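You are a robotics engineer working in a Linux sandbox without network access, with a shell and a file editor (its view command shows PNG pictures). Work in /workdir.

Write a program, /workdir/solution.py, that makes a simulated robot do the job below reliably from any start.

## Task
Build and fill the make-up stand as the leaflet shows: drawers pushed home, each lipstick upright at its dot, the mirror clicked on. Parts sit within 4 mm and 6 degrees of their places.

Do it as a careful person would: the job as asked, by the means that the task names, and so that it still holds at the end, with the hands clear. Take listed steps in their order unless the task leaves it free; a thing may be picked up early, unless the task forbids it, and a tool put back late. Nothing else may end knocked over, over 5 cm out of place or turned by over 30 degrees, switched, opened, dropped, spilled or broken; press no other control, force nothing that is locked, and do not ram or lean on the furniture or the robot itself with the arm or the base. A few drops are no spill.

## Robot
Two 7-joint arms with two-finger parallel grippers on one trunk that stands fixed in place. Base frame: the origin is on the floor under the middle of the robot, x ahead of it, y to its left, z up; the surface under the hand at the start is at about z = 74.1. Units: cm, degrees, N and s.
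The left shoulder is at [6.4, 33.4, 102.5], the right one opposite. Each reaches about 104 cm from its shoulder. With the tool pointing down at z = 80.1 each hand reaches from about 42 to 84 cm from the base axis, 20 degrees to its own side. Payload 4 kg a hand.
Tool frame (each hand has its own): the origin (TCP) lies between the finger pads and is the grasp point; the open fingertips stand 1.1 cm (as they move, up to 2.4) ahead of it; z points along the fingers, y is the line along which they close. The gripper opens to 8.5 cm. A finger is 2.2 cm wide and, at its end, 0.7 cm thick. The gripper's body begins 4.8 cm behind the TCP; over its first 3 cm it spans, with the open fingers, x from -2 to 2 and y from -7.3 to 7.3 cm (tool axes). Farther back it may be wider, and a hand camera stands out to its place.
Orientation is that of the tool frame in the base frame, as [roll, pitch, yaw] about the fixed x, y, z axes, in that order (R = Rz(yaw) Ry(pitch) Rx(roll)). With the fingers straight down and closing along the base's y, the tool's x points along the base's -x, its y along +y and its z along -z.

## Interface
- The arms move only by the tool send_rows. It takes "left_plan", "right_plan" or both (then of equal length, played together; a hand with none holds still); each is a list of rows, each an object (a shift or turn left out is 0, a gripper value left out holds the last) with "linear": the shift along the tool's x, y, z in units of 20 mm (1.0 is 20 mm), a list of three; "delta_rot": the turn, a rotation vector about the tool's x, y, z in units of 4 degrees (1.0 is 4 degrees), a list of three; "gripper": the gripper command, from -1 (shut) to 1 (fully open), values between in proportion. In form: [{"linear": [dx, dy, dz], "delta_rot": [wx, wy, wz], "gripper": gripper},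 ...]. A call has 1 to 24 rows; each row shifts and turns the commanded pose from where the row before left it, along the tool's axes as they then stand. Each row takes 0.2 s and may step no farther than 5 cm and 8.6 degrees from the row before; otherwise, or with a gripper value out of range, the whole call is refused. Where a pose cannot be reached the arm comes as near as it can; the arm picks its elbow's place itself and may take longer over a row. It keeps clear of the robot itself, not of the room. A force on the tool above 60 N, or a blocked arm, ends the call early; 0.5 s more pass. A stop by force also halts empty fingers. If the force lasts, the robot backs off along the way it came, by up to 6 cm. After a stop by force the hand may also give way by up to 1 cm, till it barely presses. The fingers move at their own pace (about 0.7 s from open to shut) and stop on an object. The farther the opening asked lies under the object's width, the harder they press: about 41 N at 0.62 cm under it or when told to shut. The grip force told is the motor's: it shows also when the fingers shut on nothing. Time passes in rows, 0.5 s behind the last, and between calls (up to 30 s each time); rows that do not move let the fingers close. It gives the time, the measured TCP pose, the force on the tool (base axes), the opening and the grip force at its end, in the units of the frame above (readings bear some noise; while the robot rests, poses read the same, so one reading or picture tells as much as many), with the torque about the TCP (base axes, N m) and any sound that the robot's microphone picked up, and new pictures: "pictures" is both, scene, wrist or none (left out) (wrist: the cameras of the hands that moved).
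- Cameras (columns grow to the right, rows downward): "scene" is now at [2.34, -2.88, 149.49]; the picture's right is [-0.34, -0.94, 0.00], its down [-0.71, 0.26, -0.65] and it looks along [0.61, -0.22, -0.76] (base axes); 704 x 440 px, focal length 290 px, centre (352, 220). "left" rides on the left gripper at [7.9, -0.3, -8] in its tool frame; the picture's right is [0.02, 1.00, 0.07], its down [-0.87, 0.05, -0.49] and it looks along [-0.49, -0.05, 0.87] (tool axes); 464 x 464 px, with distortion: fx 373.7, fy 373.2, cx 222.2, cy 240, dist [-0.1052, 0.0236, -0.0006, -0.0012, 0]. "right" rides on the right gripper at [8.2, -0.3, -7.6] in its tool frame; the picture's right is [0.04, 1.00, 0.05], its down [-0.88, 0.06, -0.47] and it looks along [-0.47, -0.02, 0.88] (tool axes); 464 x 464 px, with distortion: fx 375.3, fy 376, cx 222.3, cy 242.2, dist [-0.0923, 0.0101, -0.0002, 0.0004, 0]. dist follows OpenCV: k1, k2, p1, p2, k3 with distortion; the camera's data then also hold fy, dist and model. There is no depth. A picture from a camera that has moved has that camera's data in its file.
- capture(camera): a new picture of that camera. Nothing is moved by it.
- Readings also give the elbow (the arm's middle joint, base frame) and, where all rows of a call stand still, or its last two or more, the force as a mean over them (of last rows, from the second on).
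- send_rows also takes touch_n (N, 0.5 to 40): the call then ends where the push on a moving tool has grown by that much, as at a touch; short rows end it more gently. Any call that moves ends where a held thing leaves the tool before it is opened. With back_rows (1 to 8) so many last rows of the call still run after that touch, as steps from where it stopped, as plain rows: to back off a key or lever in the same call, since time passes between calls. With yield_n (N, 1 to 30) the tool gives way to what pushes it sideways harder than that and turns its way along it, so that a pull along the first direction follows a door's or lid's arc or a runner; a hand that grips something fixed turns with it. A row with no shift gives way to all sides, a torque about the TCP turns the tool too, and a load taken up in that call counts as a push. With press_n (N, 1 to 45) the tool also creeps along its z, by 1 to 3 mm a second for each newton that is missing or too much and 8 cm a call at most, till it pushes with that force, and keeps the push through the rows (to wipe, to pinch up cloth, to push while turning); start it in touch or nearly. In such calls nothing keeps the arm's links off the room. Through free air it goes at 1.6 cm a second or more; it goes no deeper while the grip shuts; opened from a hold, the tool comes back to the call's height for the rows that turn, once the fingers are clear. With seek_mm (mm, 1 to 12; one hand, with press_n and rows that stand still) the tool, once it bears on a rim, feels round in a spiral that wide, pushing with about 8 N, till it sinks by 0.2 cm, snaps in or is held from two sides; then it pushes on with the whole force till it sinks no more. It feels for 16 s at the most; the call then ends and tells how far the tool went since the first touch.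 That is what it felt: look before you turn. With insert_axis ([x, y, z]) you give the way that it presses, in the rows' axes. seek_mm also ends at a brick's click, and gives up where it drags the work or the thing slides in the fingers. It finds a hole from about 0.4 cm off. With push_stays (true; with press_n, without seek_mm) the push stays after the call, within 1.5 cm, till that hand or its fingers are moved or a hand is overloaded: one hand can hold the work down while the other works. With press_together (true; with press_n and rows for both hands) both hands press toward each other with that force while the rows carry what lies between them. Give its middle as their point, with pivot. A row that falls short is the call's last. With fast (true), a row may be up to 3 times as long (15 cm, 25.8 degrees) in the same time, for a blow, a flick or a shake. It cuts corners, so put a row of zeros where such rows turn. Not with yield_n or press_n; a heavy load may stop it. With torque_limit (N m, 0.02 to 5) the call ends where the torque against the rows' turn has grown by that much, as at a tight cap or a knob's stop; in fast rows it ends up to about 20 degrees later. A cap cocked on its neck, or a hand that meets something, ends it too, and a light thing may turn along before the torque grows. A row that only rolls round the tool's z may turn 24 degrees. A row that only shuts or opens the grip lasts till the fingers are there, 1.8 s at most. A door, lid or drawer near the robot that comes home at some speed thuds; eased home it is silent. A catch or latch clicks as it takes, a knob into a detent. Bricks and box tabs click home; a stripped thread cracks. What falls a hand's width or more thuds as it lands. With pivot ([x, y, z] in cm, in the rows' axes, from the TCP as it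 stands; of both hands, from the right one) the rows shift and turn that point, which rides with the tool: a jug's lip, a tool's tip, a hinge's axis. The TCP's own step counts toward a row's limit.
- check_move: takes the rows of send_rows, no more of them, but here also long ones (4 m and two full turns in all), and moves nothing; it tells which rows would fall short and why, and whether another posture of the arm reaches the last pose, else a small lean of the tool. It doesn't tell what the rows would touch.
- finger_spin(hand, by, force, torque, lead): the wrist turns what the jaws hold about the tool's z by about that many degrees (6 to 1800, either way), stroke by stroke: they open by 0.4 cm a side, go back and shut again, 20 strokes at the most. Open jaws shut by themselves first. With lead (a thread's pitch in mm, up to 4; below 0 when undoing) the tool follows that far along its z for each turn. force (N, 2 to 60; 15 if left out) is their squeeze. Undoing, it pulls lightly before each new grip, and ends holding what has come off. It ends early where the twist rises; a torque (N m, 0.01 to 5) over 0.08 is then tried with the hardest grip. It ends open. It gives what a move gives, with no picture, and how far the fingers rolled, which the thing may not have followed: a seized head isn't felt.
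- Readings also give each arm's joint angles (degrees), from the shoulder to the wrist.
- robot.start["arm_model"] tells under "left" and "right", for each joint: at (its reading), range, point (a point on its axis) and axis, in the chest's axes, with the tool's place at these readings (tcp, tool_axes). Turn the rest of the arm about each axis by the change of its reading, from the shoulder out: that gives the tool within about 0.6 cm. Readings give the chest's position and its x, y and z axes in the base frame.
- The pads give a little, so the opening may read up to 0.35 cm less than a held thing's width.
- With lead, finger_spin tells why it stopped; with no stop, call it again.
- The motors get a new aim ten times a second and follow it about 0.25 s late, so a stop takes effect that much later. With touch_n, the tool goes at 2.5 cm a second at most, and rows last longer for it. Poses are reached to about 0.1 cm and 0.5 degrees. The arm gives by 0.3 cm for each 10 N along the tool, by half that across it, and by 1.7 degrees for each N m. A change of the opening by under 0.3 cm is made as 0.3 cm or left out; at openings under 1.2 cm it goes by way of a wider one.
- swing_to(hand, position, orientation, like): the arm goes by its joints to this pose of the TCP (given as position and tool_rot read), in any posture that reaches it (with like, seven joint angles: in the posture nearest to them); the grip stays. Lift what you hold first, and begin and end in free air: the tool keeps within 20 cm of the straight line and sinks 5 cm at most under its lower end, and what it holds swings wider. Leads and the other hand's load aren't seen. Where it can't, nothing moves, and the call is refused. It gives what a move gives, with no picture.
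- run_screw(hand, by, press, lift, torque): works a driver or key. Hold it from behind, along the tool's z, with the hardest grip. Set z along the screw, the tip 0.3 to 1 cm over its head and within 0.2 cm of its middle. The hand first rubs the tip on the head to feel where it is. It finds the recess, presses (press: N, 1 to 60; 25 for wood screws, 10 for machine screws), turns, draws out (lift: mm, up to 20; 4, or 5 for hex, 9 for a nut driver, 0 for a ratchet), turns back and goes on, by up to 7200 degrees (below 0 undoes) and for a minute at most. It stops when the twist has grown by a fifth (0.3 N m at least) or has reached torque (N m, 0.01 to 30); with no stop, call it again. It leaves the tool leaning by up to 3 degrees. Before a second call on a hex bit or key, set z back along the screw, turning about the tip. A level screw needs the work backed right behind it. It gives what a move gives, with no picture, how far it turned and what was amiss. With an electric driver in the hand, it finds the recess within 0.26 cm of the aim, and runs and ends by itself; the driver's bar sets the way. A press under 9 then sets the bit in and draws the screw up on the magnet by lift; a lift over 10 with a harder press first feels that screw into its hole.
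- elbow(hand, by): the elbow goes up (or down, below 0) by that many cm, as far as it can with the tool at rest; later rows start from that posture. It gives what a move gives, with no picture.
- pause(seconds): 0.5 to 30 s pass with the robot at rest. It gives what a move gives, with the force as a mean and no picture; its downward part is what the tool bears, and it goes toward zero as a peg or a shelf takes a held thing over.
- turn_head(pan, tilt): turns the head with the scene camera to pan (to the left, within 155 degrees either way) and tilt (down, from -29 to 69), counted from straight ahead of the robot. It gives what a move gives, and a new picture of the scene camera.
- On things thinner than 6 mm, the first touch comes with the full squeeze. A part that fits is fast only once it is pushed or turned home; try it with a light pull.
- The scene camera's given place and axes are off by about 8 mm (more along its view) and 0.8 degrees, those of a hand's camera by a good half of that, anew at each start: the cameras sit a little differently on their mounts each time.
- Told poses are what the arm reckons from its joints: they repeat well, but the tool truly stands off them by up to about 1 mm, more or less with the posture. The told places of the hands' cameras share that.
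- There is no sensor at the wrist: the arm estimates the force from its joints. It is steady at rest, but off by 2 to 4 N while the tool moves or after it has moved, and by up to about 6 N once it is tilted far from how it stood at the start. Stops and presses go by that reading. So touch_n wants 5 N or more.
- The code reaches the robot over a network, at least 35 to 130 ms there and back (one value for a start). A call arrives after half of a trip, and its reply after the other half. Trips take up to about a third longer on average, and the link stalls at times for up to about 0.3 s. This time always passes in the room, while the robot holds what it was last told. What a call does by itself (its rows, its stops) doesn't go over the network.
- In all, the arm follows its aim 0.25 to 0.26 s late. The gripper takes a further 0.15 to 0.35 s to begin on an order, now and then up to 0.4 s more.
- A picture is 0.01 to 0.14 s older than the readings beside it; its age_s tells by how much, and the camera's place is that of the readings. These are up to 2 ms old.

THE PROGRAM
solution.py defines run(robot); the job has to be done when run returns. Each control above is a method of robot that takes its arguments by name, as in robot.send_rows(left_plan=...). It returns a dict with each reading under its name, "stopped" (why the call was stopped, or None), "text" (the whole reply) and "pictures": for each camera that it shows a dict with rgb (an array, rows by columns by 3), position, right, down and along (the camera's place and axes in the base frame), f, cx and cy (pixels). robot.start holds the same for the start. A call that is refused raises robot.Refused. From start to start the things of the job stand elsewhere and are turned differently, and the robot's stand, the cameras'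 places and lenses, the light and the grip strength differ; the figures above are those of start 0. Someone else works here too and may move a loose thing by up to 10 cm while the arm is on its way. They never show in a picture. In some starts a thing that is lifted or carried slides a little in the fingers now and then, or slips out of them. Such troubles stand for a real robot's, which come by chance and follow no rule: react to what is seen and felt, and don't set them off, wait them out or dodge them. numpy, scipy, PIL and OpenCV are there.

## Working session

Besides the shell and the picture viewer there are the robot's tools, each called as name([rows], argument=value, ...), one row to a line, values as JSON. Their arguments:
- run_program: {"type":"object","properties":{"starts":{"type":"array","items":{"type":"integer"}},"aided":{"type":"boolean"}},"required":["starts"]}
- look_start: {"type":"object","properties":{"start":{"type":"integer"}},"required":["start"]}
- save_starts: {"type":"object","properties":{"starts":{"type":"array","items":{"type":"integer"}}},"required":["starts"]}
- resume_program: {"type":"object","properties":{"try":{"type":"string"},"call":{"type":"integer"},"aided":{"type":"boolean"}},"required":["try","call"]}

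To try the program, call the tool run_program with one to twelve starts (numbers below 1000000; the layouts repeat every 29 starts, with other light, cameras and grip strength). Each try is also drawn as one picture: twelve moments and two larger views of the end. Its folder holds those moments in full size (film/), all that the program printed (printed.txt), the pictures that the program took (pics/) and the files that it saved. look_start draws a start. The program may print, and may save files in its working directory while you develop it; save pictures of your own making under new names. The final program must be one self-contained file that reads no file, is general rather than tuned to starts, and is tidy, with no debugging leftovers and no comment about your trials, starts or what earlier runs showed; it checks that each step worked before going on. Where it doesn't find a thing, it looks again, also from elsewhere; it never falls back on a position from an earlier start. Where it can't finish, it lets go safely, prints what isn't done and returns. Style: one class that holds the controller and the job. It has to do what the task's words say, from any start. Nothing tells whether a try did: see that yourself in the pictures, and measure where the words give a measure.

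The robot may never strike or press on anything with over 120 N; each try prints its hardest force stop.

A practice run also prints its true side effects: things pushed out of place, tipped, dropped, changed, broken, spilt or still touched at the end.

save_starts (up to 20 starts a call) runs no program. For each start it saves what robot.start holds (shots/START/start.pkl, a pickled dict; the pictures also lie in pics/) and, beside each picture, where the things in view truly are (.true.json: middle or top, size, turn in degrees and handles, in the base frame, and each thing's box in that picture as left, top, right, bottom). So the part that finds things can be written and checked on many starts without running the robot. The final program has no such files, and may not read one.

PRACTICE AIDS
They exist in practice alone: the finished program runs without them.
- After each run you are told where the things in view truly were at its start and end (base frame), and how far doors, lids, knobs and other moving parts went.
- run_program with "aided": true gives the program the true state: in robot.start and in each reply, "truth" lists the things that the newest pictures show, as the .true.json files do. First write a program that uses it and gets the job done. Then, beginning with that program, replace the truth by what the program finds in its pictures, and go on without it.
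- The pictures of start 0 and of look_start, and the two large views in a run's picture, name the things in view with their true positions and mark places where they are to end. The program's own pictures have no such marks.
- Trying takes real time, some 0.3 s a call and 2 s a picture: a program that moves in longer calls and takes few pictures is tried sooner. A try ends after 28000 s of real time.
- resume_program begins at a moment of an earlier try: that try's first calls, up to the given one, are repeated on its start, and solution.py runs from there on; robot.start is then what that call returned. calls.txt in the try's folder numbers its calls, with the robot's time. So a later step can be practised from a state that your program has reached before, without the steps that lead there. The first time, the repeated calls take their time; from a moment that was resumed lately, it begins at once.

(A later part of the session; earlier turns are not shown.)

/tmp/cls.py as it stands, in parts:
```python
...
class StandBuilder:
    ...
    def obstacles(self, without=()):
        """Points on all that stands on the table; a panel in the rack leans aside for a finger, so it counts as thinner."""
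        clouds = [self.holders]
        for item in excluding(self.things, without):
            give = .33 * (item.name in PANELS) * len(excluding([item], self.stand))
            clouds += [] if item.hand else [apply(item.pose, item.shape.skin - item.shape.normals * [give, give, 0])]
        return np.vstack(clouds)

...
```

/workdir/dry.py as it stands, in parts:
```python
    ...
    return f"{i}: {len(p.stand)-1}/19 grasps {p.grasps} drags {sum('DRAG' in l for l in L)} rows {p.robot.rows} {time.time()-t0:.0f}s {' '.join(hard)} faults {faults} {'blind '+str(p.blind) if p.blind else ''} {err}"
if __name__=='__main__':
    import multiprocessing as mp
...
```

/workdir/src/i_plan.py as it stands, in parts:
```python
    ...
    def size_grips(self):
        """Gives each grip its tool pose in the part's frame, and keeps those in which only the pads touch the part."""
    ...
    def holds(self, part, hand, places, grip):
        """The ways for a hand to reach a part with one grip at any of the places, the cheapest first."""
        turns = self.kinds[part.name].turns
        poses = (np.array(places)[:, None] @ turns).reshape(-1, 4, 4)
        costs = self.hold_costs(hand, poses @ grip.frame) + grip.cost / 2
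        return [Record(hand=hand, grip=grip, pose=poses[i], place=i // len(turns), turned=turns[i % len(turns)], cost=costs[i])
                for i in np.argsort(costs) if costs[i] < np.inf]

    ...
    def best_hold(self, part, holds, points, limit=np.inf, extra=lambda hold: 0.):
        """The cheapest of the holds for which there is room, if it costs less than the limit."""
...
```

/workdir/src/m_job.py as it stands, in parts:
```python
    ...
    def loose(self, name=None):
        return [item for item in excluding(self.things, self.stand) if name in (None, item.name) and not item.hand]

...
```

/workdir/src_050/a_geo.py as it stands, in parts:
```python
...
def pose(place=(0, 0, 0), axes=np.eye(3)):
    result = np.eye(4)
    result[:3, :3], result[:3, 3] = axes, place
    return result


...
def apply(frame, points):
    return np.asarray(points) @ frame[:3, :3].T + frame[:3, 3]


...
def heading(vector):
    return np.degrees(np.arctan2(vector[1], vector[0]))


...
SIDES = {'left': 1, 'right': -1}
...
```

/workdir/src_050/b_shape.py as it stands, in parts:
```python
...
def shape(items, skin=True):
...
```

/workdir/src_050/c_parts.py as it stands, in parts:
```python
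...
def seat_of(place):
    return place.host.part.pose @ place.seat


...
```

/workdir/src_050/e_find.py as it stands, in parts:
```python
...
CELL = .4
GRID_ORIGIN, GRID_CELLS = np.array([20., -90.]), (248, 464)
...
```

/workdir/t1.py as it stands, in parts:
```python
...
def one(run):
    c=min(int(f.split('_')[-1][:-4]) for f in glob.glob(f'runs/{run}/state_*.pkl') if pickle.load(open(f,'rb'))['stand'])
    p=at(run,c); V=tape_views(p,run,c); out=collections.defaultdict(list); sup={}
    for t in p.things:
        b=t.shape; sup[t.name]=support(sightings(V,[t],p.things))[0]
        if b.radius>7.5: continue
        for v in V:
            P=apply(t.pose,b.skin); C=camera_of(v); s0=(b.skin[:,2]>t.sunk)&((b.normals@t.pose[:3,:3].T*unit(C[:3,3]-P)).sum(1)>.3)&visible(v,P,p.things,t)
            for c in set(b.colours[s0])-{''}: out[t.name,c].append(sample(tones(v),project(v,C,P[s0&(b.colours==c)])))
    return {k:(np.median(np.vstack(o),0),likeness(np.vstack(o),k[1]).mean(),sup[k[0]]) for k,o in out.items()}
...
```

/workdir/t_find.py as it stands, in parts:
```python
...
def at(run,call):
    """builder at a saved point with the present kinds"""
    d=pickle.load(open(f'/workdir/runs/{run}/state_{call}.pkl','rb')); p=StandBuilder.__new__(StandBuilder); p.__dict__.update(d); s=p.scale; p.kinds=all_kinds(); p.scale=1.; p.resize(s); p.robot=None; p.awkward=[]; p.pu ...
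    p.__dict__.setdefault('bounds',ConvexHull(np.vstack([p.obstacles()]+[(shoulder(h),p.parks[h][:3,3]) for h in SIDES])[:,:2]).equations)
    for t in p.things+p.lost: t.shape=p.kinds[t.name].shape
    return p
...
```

```bash
cd /workdir && cat src/k_room.py
```

```text
    # ------------------------------------------------------------ making room

    def floor_plan(self):
        """Points that cover, seen from above, the holders and each loose thing."""
        clouds = [(None, self.holders)] + [(item, apply(item.pose, item.shape.skin)) for item in self.loose()]
        return [(item, np.unique(np.round(points[:, :2] / .8) * .8, axis=0)) for item, points in clouds if len(points)]

    def in_the_way(self, floor_plan, frames, area, margin):
        """The things that come within the margin of an area of the stand, with the stand at any of the frames."""
        return [item for item, points in floor_plan if frames and plan_gaps(frames, points, area * self.scale).min() < margin]

    def reach_rating(self):
        """Returns a function that rates a pose of the stand by how hard the remaining work is to do there."""
        jobs = []  # for each, its choices: the tool's pose on the base at the end and on the way in, and each hand's cost to fetch
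        for place in self.open_places():
            kind, parts, end, way_in = self.kinds[place.name], self.loose(place.name), place.on_base, shift(z=4)
            built = np.vstack([self.base.shape.skin] + [apply(other.on_base, self.kinds[other.name].shape.skin)
                                                        for other in excluding(self.places, [place]) if other.step <= place.step])
            if place.name == 'drawer':
                tools = [end @ push.frame for push in self.pushes if gap_to(hand_shape(0.), end @ push.frame, built, 1) > .4]
                jobs.append([(tool, shift(y=-6) @ tool, [0, 0]) for tool in tools])
                end, way_in = end @ shift(y=-RELEASES[-1]), shift(y=RELEASES[-1] - DRAWN_OUT)
            usual = [grip for grip in kind.grips if grip.cost < 8 or place.name == 'deck']
            typical = {(tuple(grip.closing), round(grip.lean / 20), grip.flip): grip
                       for grip in sorted(usual, key=lambda grip: -grip.cost - abs(grip.lean) / 100)}
            jobs.append([])
            for grip in typical.values():
                take = [min([hold.cost for hold in self.holds(parts[0], hand, [parts[len(jobs) % len(parts)].pose], grip)],
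                            default=100) for hand in SIDES]
                jobs[-1] += [(tool, way_in @ tool, take) for tool in end @ kind.turns[::max(kind.symmetry // 8, 1)] @ grip.frame
                             if gap_to(hand_shape(round(grip.width + .5, 1)), tool, built, 1) > .15]
        ends, entries, takes = map(np.array, zip(*sum(jobs, [])))
        firsts = np.cumsum([0] + [len(job) for job in jobs[:-1]])

        def rating(frame):
            puts = np.array([self.hold_costs(hand, frame @ np.vstack([ends, entries])).reshape(2, -1).max(0) for hand in SIDES]).T
            puts += puts ** 2 / 8
            direct = np.minimum.reduceat(takes + puts, firsts)
            passed = np.minimum.reduceat(takes, firsts) + np.minimum.reduceat(puts, firsts)[:, ::-1] + 2 * HANDOVER
            return np.minimum(np.minimum(direct, passed).min(1), 300).sum() / 2

        log('jobs', [len(job) for job in jobs])  #D
        return rating

    def plan_stand(self):
        """The way along which to slide the base to where both hands reach it well and the drawers have room in front."""
        start, floor_plan, rating = levelled(self.base.pose, self.height), self.floor_plan(), self.reach_rating()
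        corners = np.array([(x, y, 0) for x in FOOTPRINT[0] for y in FOOTPRINT[1]]) * self.scale * .95
        staying = [(item, points) for item, points in floor_plan if not item or item.name not in (*PANELS, 'deck')]
        tall = np.vstack([points for item, points in staying if item and item.shape.high[2] > 7.5])
        options = []
        for x, y, angle in itertools.product(range(-30, 13, 3), range(-21, 22, 3), range(-165, 166, 15)):
            count, end = int(np.ceil(np.hypot(x, y) / 2 + abs(angle) / 8)), shift(x, y) @ start @ turn(Z, angle)
            if count and not self.margins[cells_of(apply(end, corners))].all():
                continue
            in_front = self.in_the_way(staying, [end], FORECOURT, 1.3)
            if not all(map(self.movable, in_front)):
                continue
            way = [shift(x * t, y * t) @ start @ turn(Z, angle * t) for t in np.linspace(0, 1, count + 1)]
            blockers = self.in_the_way(floor_plan, way[1:], FOOTPRINT, 1.3)
            handles = (way @ self.stand[-1].place.seat)[1:, :2, 3]
            if all(map(self.movable, blockers)) and (norm(handles[:, None] - tall, axis=2) > 7.5).all():
                crowding = max(7 - plan_gaps([end], tall, FORECOURT * self.scale).min(), 0) ** 2
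                clearing = 12 * len(set(map(id, in_front + blockers))) + 15 * sum(item.name == 'drawer' for item in blockers)
                options.append((clearing + 20 * (count > 0) + .7 * count + crowding, way))
        best = np.inf, [start]
        for effort, way in sorted(options, key=first_of)[:1200]:
            if effort + 30 < best[0]:
                best = min(best, (effort + rating(way[-1]), way), key=first_of)
        log('stand', len(options), 'stay', rating(start), 'best', best[0], rating(best[1][-1]), start, best[1][-1])  #D
        return best[1]

    def movable(self, item):
        return bool(item) and item.name.endswith(('lipstick', 'drawer')) and not item.stays

    def free_spots(self, item, fall):
        """Poses of a thing, so tipped, on the free table, out of the stand's way and off its forecourt, and their costs."""
        others, stance = KDTree(np.vstack([points for other, points in self.floor_plan() if other is not item])), resting(item.shape, fall)
        outline, way = np.unique(np.round(apply(stance, item.shape.skin) * [1, 1, 0]), axis=0), self.way or [self.base.pose]
        here, options = levelled(self.where(item), self.height), []
        angles = (0,) if self.kinds[item.name].symmetry == ROUND and fall[2, 2] > .9 else range(-180, 180, 45)
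        for x, y in itertools.product(range(40, 96, 2), range(-60, 61, 2)):
            for angle in angles if others.query((x, y))[0] > 2.5 else ():
                spot = pose((x, y, self.height), here[:3, :3]) @ turn(Z, angle)
                points = apply(spot, outline)[:, :2]
                inland = self.margins[cells_of(points)].min()
                gap = inland > 1.5 and min(others.query(points)[0].min(), plan_gaps(way, points, FOOTPRINT * self.scale).min(),
                                           plan_gaps(way[-1:], points, FORECOURT * self.scale).min() + 3 * bool(item.hand))
                if gap > 1.8:
                    stretch = min(norm((spot[:3, 3] - shoulder(hand))[:2]) for hand in SIDES if item.hand != OTHER[hand])
                    options.append((spot @ stance, 30 / min(gap, 6) + .15 * apart(here, spot)[0] + .02 * abs(angle)
                                    + .6 * max(10 - inland, 0) + .5 * max(abs(stretch - 52) - 12, 0)))
        if not options:
            raise RuntimeError(f'there is no room for the {item.name}')
        return zip(*sorted(options, key=lambda option: option[1])[:240:1 + min(len(options) // 60, 3)])

    def rests(self, item):
        """The turns with which a thing can rest on the table: standing, and else lying."""
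        return [pose()] + [fall for fall in self.kinds[item.name].falls if abs(fall[2, 2]) < .1]

    def plan_aside(self, item):
        """A plan to put a thing on a free spot; if there is none, the thing stays for good."""
        item.stays = True
        for fall in self.rests(item)[:1 if item.pose[2, 2] > .9 else None]:
            spots, costs = self.free_spots(item, fall)
            plan = self.plan_carry(item, spots, lambda hold: costs[hold.place])
            if plan:
                log('ASIDE', item.name, plan.put.pose)  #D
                item.place, item.stays = None, False
                return plan
        raise RuntimeError(f'no hand can put the {item.name} aside')

    def set_down(self, item, put):
        hand = item.hand
        self.travel(hand, shift(z=HOVER + .5) @ put.pose @ inverse(item.pose))
        self.check_held(item)
        self.measure_in_hand(self.both_views(hand, item), item)
        if self.lower(item, shift(z=-.6) @ put.pose, .9, 6) < .3 and not self.state['stopped']:
            raise RuntimeError(f'there is no table under the {item.name}')
        self.let_go(hand, put.opening)
        item.pose, item.sunk = put.pose, 0.

    def ways_out(self, item, points):
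        """The level shifts that take a thing past the others to where the hands get at it better, each with its gain."""
        def merit(outline):
            stretch = min(norm(outline.mean(0) - shoulder(hand)[:2]) for hand in SIDES)
            inland = np.minimum(self.margins[cells_of(outline)], 5)
            return 6 * np.minimum(others.query(outline)[0], 5).mean() + 5 * inland.mean() - 1.5 * max(abs(stretch - 52) - 12, 0)

        others, here = KDTree(points[:, :2]), apply(item.pose, spread_out(item.shape.skin, 40))[:, :2]
        lengthwise = heading(item.pose[:, np.argmax(item.shape.high - item.shape.low)])
        for bearing in range(0, 360, 15):
            push = NUDGE * turn(Z, lengthwise + bearing)[:3, 0]
            gaps = [gap_to(item.shape, pose(share * push + .4 * Z) @ item.pose, points, .3) for share in np.linspace(0, 1.2, 16)]
            gain = merit(here + push[:2]) - merit(here)
            if min(gaps) > gaps[0] - .15 and gain > -3:
                yield push, gain

    def plan_nudge(self, item):
        """The hand, the first pose of its shut fingers and the shift with which to push a thing into the open, or None."""
        points, own, fingers, options = self.obstacles([item]), apply(item.pose, item.shape.skin), hand_shape(0.), []
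        x, y, z = apply(item.pose, item.shape.centre)
        tips = [turn(X, lean) @ turn(Y, pitch) @ FINGERS_DOWN @ turn(Z, roll) @ shift(z=-fingertip(0))
                for lean, pitch, roll in itertools.product(range(-40, 41, 20), range(-40, 41, 20), range(0, 360, 90))]
        tips = [shift(z=-apply(tip, fingers.corners)[..., 2].min()) @ tip for tip in tips]
        heights = max(z - .25, self.height + .15), own[:, 2].max() - .45
        for (push, gain), hand, height in itertools.product(self.ways_out(item, points), SIDES, heights):
            tools = shift(x, y, height) @ turn(Z, heading(push)) @ tips
            costs = self.hold_costs(hand, tools) + 3 * (height - z) - gain
            options += [(cost, hand, tool, push) for cost, tool in zip(costs, tools) if cost < np.inf]
        for _, hand, tool, push in sorted(options, key=first_of):
            while min(gap_to(fingers, tool @ shift(z=-back), own, 1) for back in (0, 3)) < .8:
                tool = pose(-.4 * unit(push)) @ tool
            way = np.array([pose(share * push) @ tool @ shift(z=-back) for share in np.linspace(0, 1, 6) for back in (0, 3)])
            catches = gap_to(fingers, pose(.35 * push + .2 * Z) @ tool, own, 1) < 0
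            if catches and all(self.clearance(fingers, [stop], points, 1) > .12 for stop in way) and max(self.hold_costs(hand, way)) < 25:
                log('NUDGE', item.name, hand, _, tool, push)  #D
                return hand, tool, push
        return None

    def nudge(self, item, hand, tool, push):
        self.set_opening(hand, 0)
        self.travel(hand, tool @ shift(z=-STAND_OFF), [tool, pose(push) @ tool])
        lead = self.steer(hand, tool @ shift(z=-2), 2 * Z, .1)
        self.move(hand, tool @ lead, pose(push) @ tool @ lead, step=.4, touch_n=9)
        item.pose = pose((self.tool(hand) - tool)[:3, 3] * [.85, .85, 0]) @ item.pose
        self.move(hand, pose(-.1 * push) @ self.aims[hand], pose(-.1 * push) @ self.aims[hand] @ shift(z=-STAND_OFF))

    def plan_drag(self):
        """The hold on an upright by which the base can be slid farthest along its way, or None."""
        points, best = self.obstacles(self.stand), None
        frames = np.array(self.way) @ inverse(self.base.pose)
        for upright, hand, grip in itertools.product(self.stand[1:], SIDES, self.kinds['upright'].grips):
            for hold in self.holds(upright, hand, [upright.pose], grip) if grip.point[2] == DEEP_GRIP and abs(grip.lean) < 45 else ():
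                tools = frames @ hold.pose @ grip.frame
                costs, rolls = self.hold_costs(hand, tools), np.unwrap(posture(hand, tools)[:, 6], period=360)
                free = [self.clearance(hand_shape(3.), [tool], points, 1) > .5 for tool in tools]
                hold.count = np.argmin(np.r_[(costs < 14) & (abs(rolls) < 180) & free, False])
                hold.cost += 10 * (len(frames) - hold.count) + costs[:hold.count].max(initial=0)
                if hold.count > 1 and (not best or hold.cost < best.cost):
                    best, hold.opening, hold.part = hold, 3., upright
        return best

    def drag(self, hold):
        """Slides the base by an upright that sits in it, as far along its way as one grip goes.
        If the upright comes out of its slot, it stays in the hand to be put in again."""
        log('DRAG', hold.hand, hold.grip.lean, hold.count, len(self.way))  #D
        part, hand, way = hold.part, hold.hand, self.way
        self.approach(part, hold)
        self.grasp(part, hold)
        self.take_out(part)
        self.plan, self.way = Record(part=part, take=hold, put=hold, failures=0), None
        tools, start = list(np.array(way[:hold.count]) @ inverse(self.base.pose) @ self.aims[hand]), self.tool(hand)
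        if self.arm_gap(hand, tools) < 5:
            self.park(OTHER[hand])
        self.play({hand: [nudged(first, difference(first, second) * t) for first, second in zip(tools, tools[1:])
                          for t in (.25, .5, .75, 1)]}, touch_n=20)
        self.shift_stand(levelled(self.tool(hand) @ inverse(start) @ self.base.pose, self.height) @ inverse(self.base.pose))
        self.measure_at_stand(self.both_views(hand, self.base), [part], [self.in_hand_spread(part)], 3)
        if self.seated(part):
            self.let_go(hand, hold.opening)
            self.put_in(part)
        else:
            self.move(hand, shift(z=3) @ self.aims[hand], step=.8)
        if apart(self.base.pose, way[hold.count - 1])[0] < 1.5:
            self.way = way[hold.count - 1:]
```

```bash
cd /workdir && cat t_why.py; sed -n 1,40p t_find.py; cat mis.sh; cat src/z_log.py | sed -n 1,93p
```

```text
from t_find import *
import collections
for a in sys.argv[1:]:
    run,call,name=a.split(':'); p=at(run,int(call)); p.size_grips()
    for part in [t for t in p.loose() if name in t.name]:
        print(run,part.name,'centre',apply(part.pose,part.shape.centre).round(1),'up',part.pose[2,:3].round(2),'table',round(p.height,2))
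        pts=p.obstacles([part]); n=collections.Counter()
        for hand in SIDES:
            for g in p.kinds[part.name].grips:
                for h in p.holds(part,hand,[part.pose],g):
                    key=(hand,round(g.width,1)); n[key,'reach']+=1
                    c,o=p.fit_hand(part,h.pose,g,pts)
                    if c<np.inf: n[key,'fit']+=1; best=(g.point,g.lean,round(h.cost,1),round(c,1)); print('   ',hand,*best) if n[key,'fit']<4 else 0
        print(dict(n))
import dev
from dev import *
def at(run,call):
    """builder at a saved point with the present kinds"""
    d=pickle.load(open(f'/workdir/runs/{run}/state_{call}.pkl','rb')); p=StandBuilder.__new__(StandBuilder); p.__dict__.update(d); s=p.scale; p.kinds=all_kinds(); p.scale=1.; p.resize(s); p.robot=None; p.awkward=[]; p.pushes=[]
    p.__dict__.setdefault('bounds',ConvexHull(np.vstack([p.obstacles()]+[(shoulder(h),p.parks[h][:3,3]) for h in SIDES])[:,:2]).equations)
    for t in p.things+p.lost: t.shape=p.kinds[t.name].shape
    return p
def views(p,run,a,b): return [v for v in tape_views(p,run,b) if v.call>a]
#!/bin/bash
# usage: mis.sh run [before] [after]
W=${W:-190} ./lg.sh $1 0 99999 | awk '!($2=="still" && $(NF-7)>.55)' | grep -v 'POINT' | grep -B${2:-3} -A${3:-3} 'MISHAP' | sed 's/work>advance>//; s/carry_out>//'


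# ---------------------------------------------------------------- development only
import pickle, time, os, traceback
np.set_printoptions(precision=2, suppress=True, linewidth=200)
LOG = Record(file=None, t0=time.time(), calls=0, shots=0, talk=False)


def log(*words):
    def text(w):
        if isinstance(w, (float, np.floating)): return f'{w:.2f}'
        if isinstance(w, np.ndarray) and w.shape == (4, 4): return text(np.r_[w[:3, 3], Rotation.from_matrix(w[:3, :3]).as_euler('xyz', degrees=True).round(1)])
        if isinstance(w, np.ndarray): return '[' + ' '.join(f'{x:g}' for x in (w.ravel().round(2) + 0.)) + ']'
        return str(w)
    print(f'{LOG.calls} {time.time() - LOG.t0:.0f}s', *map(text, words), file=LOG.file, flush=True)


def log_play(self, paths, opening, options):
    if LOG.file:
        for h in paths:
            t = self.tool(h)
            log('   .', h[0], len(paths[h]), t[:3, 3], 'err', t[:3, 3] - self.aims[h][:3, 3], apart(t, self.aims[h])[1], 'F', np.array(self.state[h + '_wrist_force']),
                'open', self.opening(h), options or '', (self.state['stopped'] or '').replace('; the commanded pose is now the measured one', '').replace('the force on the tool changed by as much as was asked', 'touch'), *[l for l in self.state['text'].split('\n') if 'sound' in l or 'heard' in l or 'click' in l or 'thud' in l])


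def log_survey(self, views):
    if LOG.file:
        pickle.dump({k: v for k, v in self.__dict__.items() if k not in ('robot', 'troubles')}, open('world.pkl', 'wb'))


def log_plan(plan, part, tag='plan'):
    if LOG.file or LOG.talk:
        log(tag, part.name, *([w for h in (plan.take, plan.put) for w in (h.hand, h.grip.point, h.grip.lean, h.cost, h.opening)] + ['meet', plan.meeting and plan.meeting.offered, 'cost', plan.cost] if plan else [None]))


def log_point(self, *words):
    if LOG.file:
        pickle.dump({k: v for k, v in self.__dict__.items() if k not in ('robot', 'troubles')}, open(f'state_{LOG.calls}.pkl', 'wb')); log('POINT', *words)


def log_drop(self, part):
    wanted = eval(open('/workdir/drops.txt').read()).get(os.getcwd().split('_start')[-1], {})
    key = part.name.split()[-1] if 'lipstick' in part.name else part.name.split()[0]
    if key in wanted and key not in self.__dict__.setdefault('dropped', []) and part.place:
        self.dropped.append(key); hand = part.hand; rise, side, tilt = wanted[key]
        way = unit((self.base.pose[:3, 3] - self.aims[hand][:3, 3]) * [1, 1, 0])
        if isinstance(side, tuple):
            goals = [self.aims[hand] @ turn(X, t) for t in (tilt, -tilt)]
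            goals = [pose(apply(self.base.pose, (*side, rise)) - apply(g @ part.pose, part.shape.centre)) @ g for a in range(0, 360, 30) for g0 in goals for g in [turn(Z, a) @ g0]]
            along = np.array([abs((g @ part.pose)[:3, np.argmax(part.shape.high - part.shape.low)] @ self.base.pose[:3, 1]) for g in goals])
            goal = goals[np.argmin(self.strain(hand, np.array(goals)) + 30 * along)]
            while self.room(hand, goal, self.obstacles()) < .7: goal = shift(z=.3) @ goal
            self.travel(hand, goal)
        else: self.move(hand, shift(z=rise) @ self.aims[hand], pose(side * way + rise * Z) @ self.aims[hand] @ turn(X, tilt))
        self.set_opening(hand, self.opening(hand) + 1.5); self.set_opening(hand, 0); log('DROPPED', part.name, self.where(part))


def overlay(view, all_seen, k=2):
    im = cv2.resize((255 * (view.rgb[:, :, ::-1] / 255) ** .8).astype(np.uint8), None, fx=k, fy=k, interpolation=cv2.INTER_CUBIC)
    for s in all_seen:
        if s.view is view:
            match(s, 1.)
            for p, o, w in zip(s.pixels, s.offsets, s.strength):
                cv2.circle(im, tuple(np.rint(((p + .5) * k - .5) * 8).astype(int).tolist()), 9, (0, 255, 0) if abs(o) < 1.2 and w > .4 else (0, 0, 255), -1, cv2.LINE_AA, 3)
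    return im


def log_fit(self, tag, views, items):
    if LOG.file and views:
        os.makedirs('fits', exist_ok=True)
        seen = sightings(views, items, self.things)
        cv2.imwrite(f'fit_{LOG.calls:04d}_{tag}.jpg', np.hstack([overlay(v, seen) for v in views]), [1, 88])
        light = [Record(**{**v.__dict__, 'smooth': None, 'tones': None, 'rgb': cv2.imencode('.png', v.rgb)[1], 'hands': [(h.hand, 2 * abs(h.shape.points[:, 1]).min()) for h in v.hands]}) for v in views]
        every = self.things + excluding(items, self.things)
        with open('fits.pkl', 'ab') as f:
            pickle.dump(dict(call=LOG.calls, tag=tag, views=light, scale=self.scale, height=self.height, items=[[t is i for t in every].index(True) for i in items],
                             things=[(t.name, t.pose, t.hand, t.sunk) for t in every]), f)


class Recorder:
    def __init__(self, robot):
        self.robot, self.start, self.Refused = robot, robot.start, robot.Refused
        self.file = open('tape.pkl', 'wb'); self.keep('start', {}, robot.start)

    def keep(self, name, kw, reply):
        reply = dict(reply, pictures={k: dict(p, rgb=cv2.imencode('.png', p['rgb'])[1]) for k, p in (reply.get('pictures') or {}).items()})
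        pickle.dump((name, kw, reply), self.file); self.file.flush()

    def __getattr__(self, name):
        def call(**kw):
            reply = getattr(self.robot, name)(**kw); LOG.calls += 1; self.keep(name, kw, reply)
            return reply
        return call
```

```bash
cd /workdir && for d in runs/04[01]_* runs/05[0137]_*; do l=$(grep -h "CHOSEN.*deck\|deck.*CHOSEN" $d/log.txt 2>/dev/null | head -1); echo "$(basename $d) $l"; done | cut -c1-230 | awk '{print}' | head -70; ls runs/057_start130 | head -20
```

```text
040_start36 234 508s CHOSEN deck right [0 5.2 2.7] -5 3.53 4.70 right [0 5.2 2.7] -5 2.69 4.70 meet None cost 6.23
040_start37 189 487s CHOSEN deck right [0 5.2 3.1] -10 2.46 4.60 right [0 5.2 3.1] -10 2.33 4.60 meet None cost 4.79
040_start40 292 802s CHOSEN deck right [0 5.2 3.1] -15 2.36 4.60 right [0 5.2 3.1] -15 3.21 4.60 meet None cost 5.58
040_start41 400 769s CHOSEN deck right [2.8 -0.3 2.7] 20 6.43 6.50 right [2.8 -0.3 2.7] 20 7.74 6.50 meet None cost 14.17
040_start63 196 442s CHOSEN deck right [0 5.2 3.1] 55 14.86 4.70 right [0 5.2 3.1] 55 9.47 4.70 meet None cost 24.33
040_start79 207 491s CHOSEN deck right [0 5.2 3.1] -40 6.16 4.70 left [-7 -0.3 2.7] -30 17.37 6.50 meet [48.1 -14.74 89.53 41.6 33.1 -95.6] cost 51.07
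040_start80 303 647s CHOSEN deck right [0 5.2 2.7] 0 1.44 4.70 right [0 5.2 2.7] 0 1.53 4.70 meet None cost 2.97
040_start89 237 513s CHOSEN deck right [2.8 -0.3 2.7] 30 10.15 6.50 right [2.8 -0.3 2.7] 30 7.97 6.50 meet None cost 18.12
041_start42 228 519s CHOSEN deck right [-2.8 -0.3 2.3] 0 3.94 6.60 right [-2.8 -0.3 2.3] 0 8.98 6.60 meet None cost 12.92
041_start43 
041_start45 177 401s CHOSEN deck right [2.8 -0.3 2.7] 10 9.23 6.40 right [2.8 -0.3 2.7] 10 6.32 6.40 meet None cost 15.55
041_start46 190 443s CHOSEN deck right [-2.8 -0.3 2.3] 0 4.94 6.30 right [-2.8 -0.3 2.3] 0 3.49 6.30 meet None cost 8.44
041_start47 475 1149s CHOSEN deck right [2.8 -0.3 2.7] 30 10.00 6.50 right [2.8 -0.3 2.7] 30 9.49 6.50 meet None cost 19.50
041_start48 244 532s CHOSEN deck right [2.8 -0.3 2.7] 20 11.31 6.40 right [2.8 -0.3 2.7] 20 7.35 6.40 meet None cost 18.66
041_start49 173 421s CHOSEN deck right [-2.8 -0.3 2.7] -30 9.00 6.30 left [2.8 -0.3 2.7] 30 8.81 6.30 meet [47.72 -1.17 92.05 0 25 90] cost 42.86
041_start55 175 408s CHOSEN deck left [7 -0.3 2.7] 30 21.91 6.30 left [7 -0.3 2.7] 30 20.67 6.30 meet None cost 42.58
050_start100 292 619s CHOSEN deck right [-2.8 -0.3 2.3] 0 4.04 6.60 right [-2.8 -0.3 2.3] 0 8.73 6.60 meet None cost 12.77
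050_start101 219 478s CHOSEN deck right [0 5.2 3.1] -20 8.17 4.70 right [0 5.2 3.1] -20 10.35 4.70 meet None cost 18.52
050_start102 249 537s CHOSEN deck right [-2.8 -0.3 2.3] 0 8.22 6.30 right [-2.8 -0.3 2.3] 0 5.41 6.30 meet None cost 13.63
050_start103 179 396s CHOSEN deck right [2.8 -0.3 2.7] 10 10.57 6.40 right [2.8 -0.3 2.7] 10 5.93 6.40 meet None cost 16.51
050_start104 194 524s CHOSEN deck right [-2.8 -0.3 2.3] 0 4.81 6.30 right [-2.8 -0.3 2.3] 0 4.00 6.30 meet None cost 8.81
050_start105 177 433s CHOSEN deck right [2.8 -0.3 2.7] 30 10.12 6.50 right [2.8 -0.3 2.7] 30 8.91 6.50 meet None cost 19.02
050_start106 239 520s CHOSEN deck right [2.8 -0.3 2.7] 20 11.99 6.40 right [2.8 -0.3 2.7] 20 7.24 6.40 meet None cost 19.23
050_start107 176 412s CHOSEN deck right [-2.8 -0.3 2.7] -30 8.12 6.30 left [2.8 -0.3 2.7] 30 8.73 6.30 meet [56.81 -1.17 92.13 -27.2 22.5 78.9] cost 42.24
051_start106 275 633s CHOSEN deck right [2.8 -0.3 2.7] 20 12.15 6.40 right [2.8 -0.3 2.7] 20 7.36 6.40 meet None cost 19.51
051_start108 250 562s CHOSEN deck right [0 5.2 3.1] -40 11.81 4.70 left [-7 -0.3 2.7] -30 25.07 6.50 meet [53.53 -0.69 90.19 20.5 16.8 -134.6] cost 64.24
051_start109 264 550s CHOSEN deck right [2.8 -0.3 2.3] 0 2.58 6.60 right [2.8 -0.3 2.3] 0 4.03 6.60 meet None cost 6.61
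051_start110 
051_start111 172 475s CHOSEN deck right [0 5.2 3.1] -10 9.07 4.60 right [0 5.2 3.1] -10 8.83 4.60 meet None cost 17.90
051_start112 177 455s CHOSEN deck right [0 5.2 3.1] -30 15.17 4.70 right [0 5.2 3.1] -30 10.91 4.70 meet None cost 26.08
051_start113 200 519s CHOSEN deck left [7 -0.3 2.7] 30 21.13 6.30 left [7 -0.3 2.7] 30 23.28 6.30 meet None cost 44.41
051_start114 192 521s CHOSEN deck right [0 5.2 3.1] 30 12.58 4.60 right [0 5.2 3.1] 30 13.41 4.60 meet None cost 25.99
053_start115 182 438s CHOSEN deck right [2.8 -0.3 2.7] 30 17.40 6.40 right [2.8 -0.3 2.7] 30 12.67 6.40 meet None cost 30.07
053_start116 183 491s CHOSEN deck right [-2.8 -0.3 2.3] 0 5.17 6.40 right [-2.8 -0.3 2.3] 0 3.73 6.40 meet None cost 8.90
053_start117 243 525s CHOSEN deck right [0 5.2 3.1] 30 12.24 4.70 right [0 5.2 3.1] 30 9.86 4.70 meet None cost 22.10
053_start118 172 469s CHOSEN deck right [2.8 -0.3 2.7] 30 7.76 6.50 right [2.8 -0.3 2.7] 30 9.91 6.50 meet None cost 17.67
053_start119 304 606s CHOSEN deck right [-2.8 -0.3 2.3] 0 7.79 6.40 right [-2.8 -0.3 2.3] 0 3.27 6.40 meet None cost 11.06
053_start120 310 640s CHOSEN deck right [-2.8 -0.3 2.3] 0 5.22 6.50 right [-2.8 -0.3 2.3] 0 4.14 6.50 meet None cost 9.36
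053_start121 196 470s CHOSEN deck right [0 5.2 3.1] 55 22.66 4.70 right [0 5.2 3.1] 55 16.56 4.70 meet None cost 39.22
053_start122 
057_start123 256 568s CHOSEN deck left [2.8 -0.3 2.7] 30 8.92 6.50 left [2.8 -0.3 2.7] 30 8.60 6.50 meet None cost 17.52
057_start124 228 568s CHOSEN deck right [0 5.2 3.1] -5 9.23 4.60 right [0 5.2 3.1] -5 8.15 4.60 meet None cost 17.38
057_start125 324 657s CHOSEN deck right [-2.8 -0.3 2.7] -30 17.28 6.50 left [2.8 -0.3 2.7] 10 6.00 6.50 meet [55.71 -0.3 90.94 0 6.8 90] cost 48.28
057_start126 209 463s CHOSEN deck right [0 5.2 2.7] -5 8.29 4.70 right [0 5.2 2.7] -5 9.52 4.70 meet None cost 17.81
057_start127 234 528s CHOSEN deck right [0 5.2 3.1] -15 8.87 4.60 right [0 5.2 3.1] -15 9.72 4.60 meet None cost 18.59
057_start128 231 504s CHOSEN deck right [2.8 -0.3 2.7] 30 8.84 6.50 right [2.8 -0.3 2.7] 30 6.95 6.50 meet None cost 15.79
057_start129 236 542s CHOSEN deck right [-2.8 -0.3 2.3] 0 3.80 6.60 right [-2.8 -0.3 2.3] 0 8.15 6.60 meet None cost 11.95
057_start130 196 490s CHOSEN deck right [0 5.2 3.1] -20 8.19 4.70 right [0 5.2 3.1] -20 10.50 4.70 meet None cost 18.69
calls.txt
film
film.png
fit_0054_upright.jpg
fit_0066_upright.jpg
fit_0073_upright.jpg
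fit_0077_upright.jpg
fit_0085_upright.jpg
fit_0098_upright.jpg
fit_0106_upright.jpg
fit_0125_upright.jpg
fit_0132_upright.jpg
fit_0136_upright.jpg
fit_0141_upright.jpg
fit_0158_upright.jpg
fit_0163_upright.jpg
fit_0167_upright.jpg
fit_0172_back.jpg
fit_0184_back.jpg
fit_0192_back.jpg
```

```bash
cd /workdir && cat > t_deck.py <<'EOF'
from t_find import *
import glob,re
RUNS=['040_start36:234','040_start37:189','040_start40:292','040_start63:196','040_start80:303','050_start101:219','051_start108:250','051_start111:172','051_start112:177','051_start114:192','053_start117:243','057_start126:209','051_start113:200','053_start120:310','057_start130:196']
def load(a):
    run,call=a.split(':'); calls=sorted(int(re.findall(r'state_(\d+)',f)[0]) for f in glob.glob(f'runs/{run}/state_*.pkl')); call=max(c for c in calls if c<=int(call))
    p=at(run,call); p.size_grips(); return p
if __name__=='__main__':
  tiles=[]
  for a in RUNS:
    p=load(a); deck=p.loose('deck')[0]; place=[q for q in p.places if q.name=='deck'][0]; pts=p.obstacles([deck]); out=[]
    for label,sel in (('mid',lambda g:g.closing[1] and abs(g.point[0])<3),('end',lambda g:g.closing[1] and abs(g.point[0])>3),('sock',lambda g:g.closing[0])):
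        for what,fr in (('take',deck.pose),('put',seat_of(place))):
            for hand in SIDES:
                hs=[p.best_hold(deck,p.holds(deck,hand,[fr],g),pts) for g in p.kinds['deck'].grips if sel(g)]; hs=[h for h in hs if h]
                out.append(f"{label} {what} {hand[0]} {min([h.cost-h.grip.cost/2 for h in hs]):.0f}" if hs else '')
    print(a,deck.pose[:2,3].round(0),round(heading(deck.pose[:,0])),'|',', '.join(o for o in out if o))
    im=np.full((400,440,3),255,np.uint8); px=lambda q:(int(220-q[1]*3.5),int(400-(q[0]-10)*3.5))
    for c in GRID_ORIGIN+CELL*np.argwhere(p.margins>0)[::3]: cv2.circle(im,px(c),2,(235,235,235),-1)
    for q in pts[::3]: cv2.circle(im,px(q),1,(90,90,90),-1)
    for q in apply(p.base.pose,p.base.shape.skin): cv2.circle(im,px(q),1,(200,90,0),-1)
    for q in apply(deck.pose,deck.shape.skin): cv2.circle(im,px(q),1,(0,0,220),-1)
    for t in (deck,p.base): cv2.circle(im,px(apply(t.pose,(0,5.2,0))),5,(0,200,255),-1)
    cv2.putText(im,a,(5,390),0,.6,(0,0,0),1); tiles.append(im)
  tiles+= [tiles[0]*0]*(-len(tiles)%4)
  cv2.imwrite('v/a.jpg',np.vstack([np.hstack(tiles[i:i+4]) for i in range(0,len(tiles),4)]))
EOF
python t_deck.py
```

```text
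040_start36:234 [ 78. -13.] 121 | mid take l 6, mid put l 2, mid put r 2, end take l 7, end put l 5, end put r 5, sock take r 2, sock put l 2, sock put r 2
040_start37:189 [ 80. -25.] 70 | mid take r 8, mid put l 3, mid put r 3, end take r 9, end put l 6, end put r 7, sock take l 6, sock take r 2, sock put l 2, sock put r 1
040_start40:292 [ 84. -27.] 61 | mid take r 8, mid put l 3, mid put r 3, end take r 8, end put l 6, end put r 6, sock take l 13, sock take r 2, sock put l 2, sock put r 2
040_start63:196 [93. -7.] -88 | mid put l 2, mid put r 3, end put l 5, end put r 6, sock take r 14, sock put l 2, sock put r 2
040_start80:303 [ 72. -38.] 159 | mid take r 3, mid put l 2, mid put r 3, end take r 3, end put l 4, end put r 4, sock take r 1, sock put l 2, sock put r 1
050_start101:219 [ 86. -15.] 123 | mid put l 2, mid put r 2, end take l 9, end put l 4, end put r 4, sock take r 1, sock put l 2, sock put r 2
051_start108:250 [95. -8.] 98 | mid put l 2, mid put r 3, end put l 5, end put r 5, sock take r 5, sock put l 2, sock put r 2
051_start111:172 [ 79. -14.] 91 | mid put l 4, mid put r 4, end put l 9, end put r 10, sock take l 8, sock take r 2, sock put l 2, sock put r 1
051_start112:177 [93. -7.] 119 | mid put l 2, end put l 5, sock take r 5, sock put l 2, sock put r 3
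051_start114:192 [ 85. -23.] -70 | mid put l 3, mid put r 3, end put l 7, end put r 7, sock take r 4, sock put l 2, sock put r 2
053_start117:243 [ 83. -39.] -69 | mid take r 12, mid put l 2, mid put r 2, end take r 10, end put l 4, end put r 4, sock take r 3, sock put l 2, sock put r 2
057_start126:209 [ 77. -54.] 96 | mid take r 9, mid put l 5, mid put r 2, end take r 10, end put l 6, end put r 5, sock take r 1, sock put l 3, sock put r 2
051_start113:200 [92.  5.] 171 | mid put l 3, mid put r 6, end take l 9, end put l 6, end put r 9, sock put l 2, sock put r 5
053_start120:310 [ 75. -41.] -55 | mid take r 4, mid put l 4, mid put r 3, end take r 6, end put l 6, end put r 5, sock take r 1, sock put l 1, sock put r 1
057_start130:196 [ 85. -15.] 123 | mid put l 2, mid put r 2, end take l 9, end put l 4, end put r 4, sock take r 1, sock put l 2, sock put r 2
```

View /workdir/v/a.jpg

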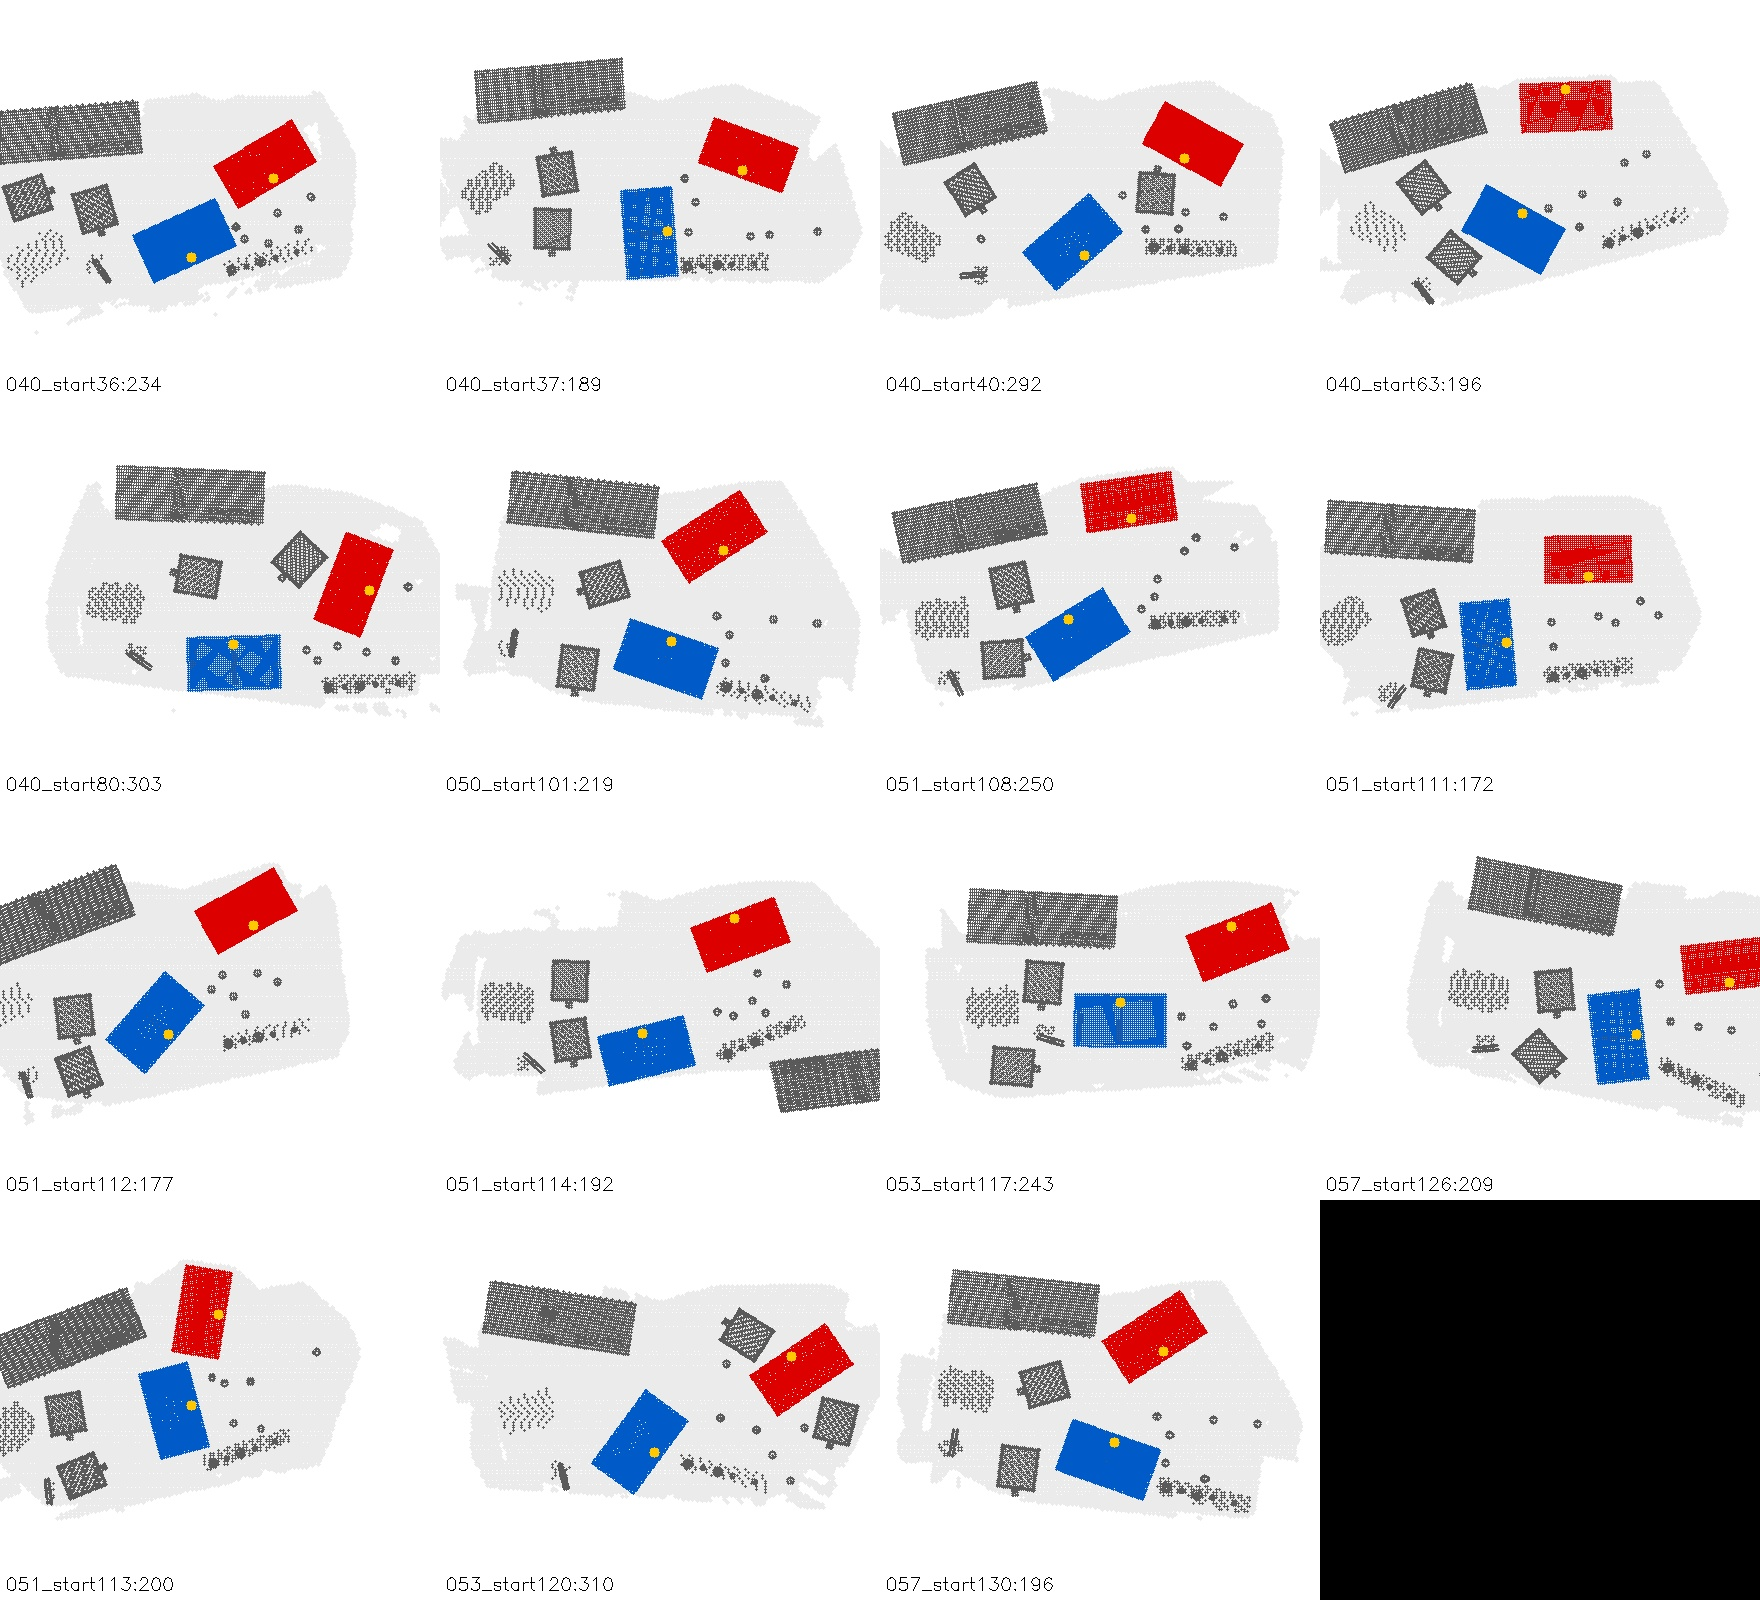

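```bash
cd /workdir && cat sub.py | head -30; grep -n "def plan_gaps" -A12 src/*.py; grep -n "def levelled" -A6 src/a_geo.py; grep -n "def straight" -A14 src/a_geo.py; W=200 ./lg.sh 057_start130 196 222 | cut -c1-220; cat extra.py
```

```text
def sub(f,a,b,n=1):
    f='/workdir/'+f if '.' in f else __import__('glob').glob(f'/workdir/src/{f}_*.py')[0]
    s=open(f).read(); assert s.count(a)==n or (n==0 and a in s),(f,s.count(a),a); open(f,'w').write(s.replace(a,b))
def redef(f,name,text):
    """replace a function or method by name"""
    import re,glob
    f=glob.glob(f'/workdir/src/{f}_*.py')[0]; L=open(f).read().split('\n')
    i=[k for k,l in enumerate(L) if re.match(r'( {4})?def '+name+r'\(',l)]; assert len(i)==1,(name,i); i=i[0]
    ind=len(L[i])-len(L[i].lstrip()); j=i+1
    while j<len(L) and (not L[j].strip() or len(L[j])-len(L[j].lstrip())>ind): j+=1
    while not L[j-1].strip(): j-=1
    new=text.strip('\n').split('\n') if text.strip() else []
    if not new:
        while j<len(L) and not L[j].strip(): j+=1
    open(f,'w').write('\n'.join(L[:i]+new+L[j:]))
src/b_shape.py:140:def plan_gaps(frames, points, area):
src/b_shape.py-141-    """The distances, seen from above, from a rectangle at each of the frames to each of the points."""
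src/b_shape.py-142-    frames = np.asarray(frames)
src/b_shape.py-143-    local = (points - frames[:, None, :2, 3]) @ frames[:, :2, :2]
src/b_shape.py-144-    return np.hypot(*(np.maximum(abs(local[..., i] - (low + high) / 2) - (high - low) / 2, 0) for i, (low, high) in enumerate(area)))
src/b_shape.py-145-
src/b_shape.py-146-
src/b_shape.py-147-def first_of(entry):
src/b_shape.py-148-    return entry[0]
src/b_shape.py-149-
src/b_shape.py-150-
src/b_shape.py-151-def excluding(items, others):
src/b_shape.py-152-    return [item for item in items if all(item is not other for other in others)]
63:def levelled(frame, z):
64-    return shift(frame[0, 3], frame[1, 3], z) @ turn(Z, heading(frame[:, 0]))
65-
66-
67-def unit(vectors):
68-    return vectors / np.maximum(norm(vectors, axis=-1, keepdims=True), 1e-9)
69-
176:def straight(stops, step=4.5):
177-    """Poses in small steps along straight lines through the stops."""
178-    path = []
179-    for first, second in zip(stops, stops[1:]):
180-        change = difference(first, second)
181-        count = int(np.ceil(max(norm(change[:3]), norm(change[3:]) / 1.8) / step - 1e-3))
182-        path += [nudged(first, change * (i + 1) / count) for i in range(count)]
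183-    return path
184-
185-
186-def swept(hand, start, end):
187-    """Poses in small steps as the joints turn evenly from one posture to another, which keeps them within their limits.
188-    The wrist stays well bent while the forearm rolls, so that it doesn't flip."""
189-    def tool_at(share):
190-        return tool_in_posture(hand, start + share * (end - start) + np.sin(np.pi * share) * bend)
196 measure back panel 0.65 [0.06 -0.18 -0.36 0.87 -0.17 -0.29] base 0.57 [0.09 0.05 0.09 -0.01 -0.07 -0.13] [-0.02 0.05 -0.11 0.01 -0.11 0.02]
196 PLACED back panel [-0.27 0.03 -0.54 0.28 0.28 -0.22]
196 POINT 5
196 CHOSEN deck right [0 5.2 3.1] -20 8.19 4.70 right [0 5.2 3.1] -20 10.50 4.70 meet None cost 18.69
201 measure deck 0.66 [0 0 0 0.03 0.02 -0.01]
206 measure deck 0.60 [0 0.12 0.07 2.43 0.06 0.01]
218 measure deck 0.27 [0.03 0.01 0.05 1.18 -0.03 0] base 0.23 [0.16 -0.48 -0.01 0.01 0.03 0.32] [0.03 -0.01 -0.02 -0.02 0.07 0.03]
218 MISHAP the stand is not where it was work>advance>carry_out>insert>sight>measure_in_hand><lambda>>measure_at_stand
218 POINT mishap


def one_step(self):
    self.advance()
    self.advance()


def stock(self):
    s = self.scale; self.kinds = all_kinds(); self.scale = 1.; self.resize(s); self.pushes = []; self.size_grips()
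    for t in self.things + self.lost: t.shape = self.kinds[t.name].shape
    self.take_stock()
    self.advance()
    self.advance()


StandBuilder.one_step, StandBuilder.stock = one_step, stock


def recover(self):
    s = self.scale; self.kinds = all_kinds(); self.scale = 1.; self.resize(s); self.pushes = []; self.size_grips()
    for t in self.things + self.lost: t.shape = self.kinds[t.name].shape
    n, work, advance = len(self.stand), StandBuilder.work, StandBuilder.advance
    def first(self):
        StandBuilder.work = work
        raise RuntimeError('resumed')
    def adv(self):
        if len(self.stand) > n: raise EOFError('recovered')
        return advance(self)
    StandBuilder.work, StandBuilder.advance = first, adv
    self.run()


StandBuilder.recover = recover


def go_on(self):
    s = self.scale; self.kinds = all_kinds(); self.scale = 1.; self.resize(s); self.pushes = []; self.size_grips()
    for t in self.things + self.lost: t.shape = self.kinds[t.name].shape
    n, advance = len(self.stand), StandBuilder.advance
    def adv(self):
        if len(self.stand) > n and not self.open_drawers(): raise EOFError('recovered')
        return advance(self)
    StandBuilder.advance = adv
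    self.run()


StandBuilder.go_on = go_on
```

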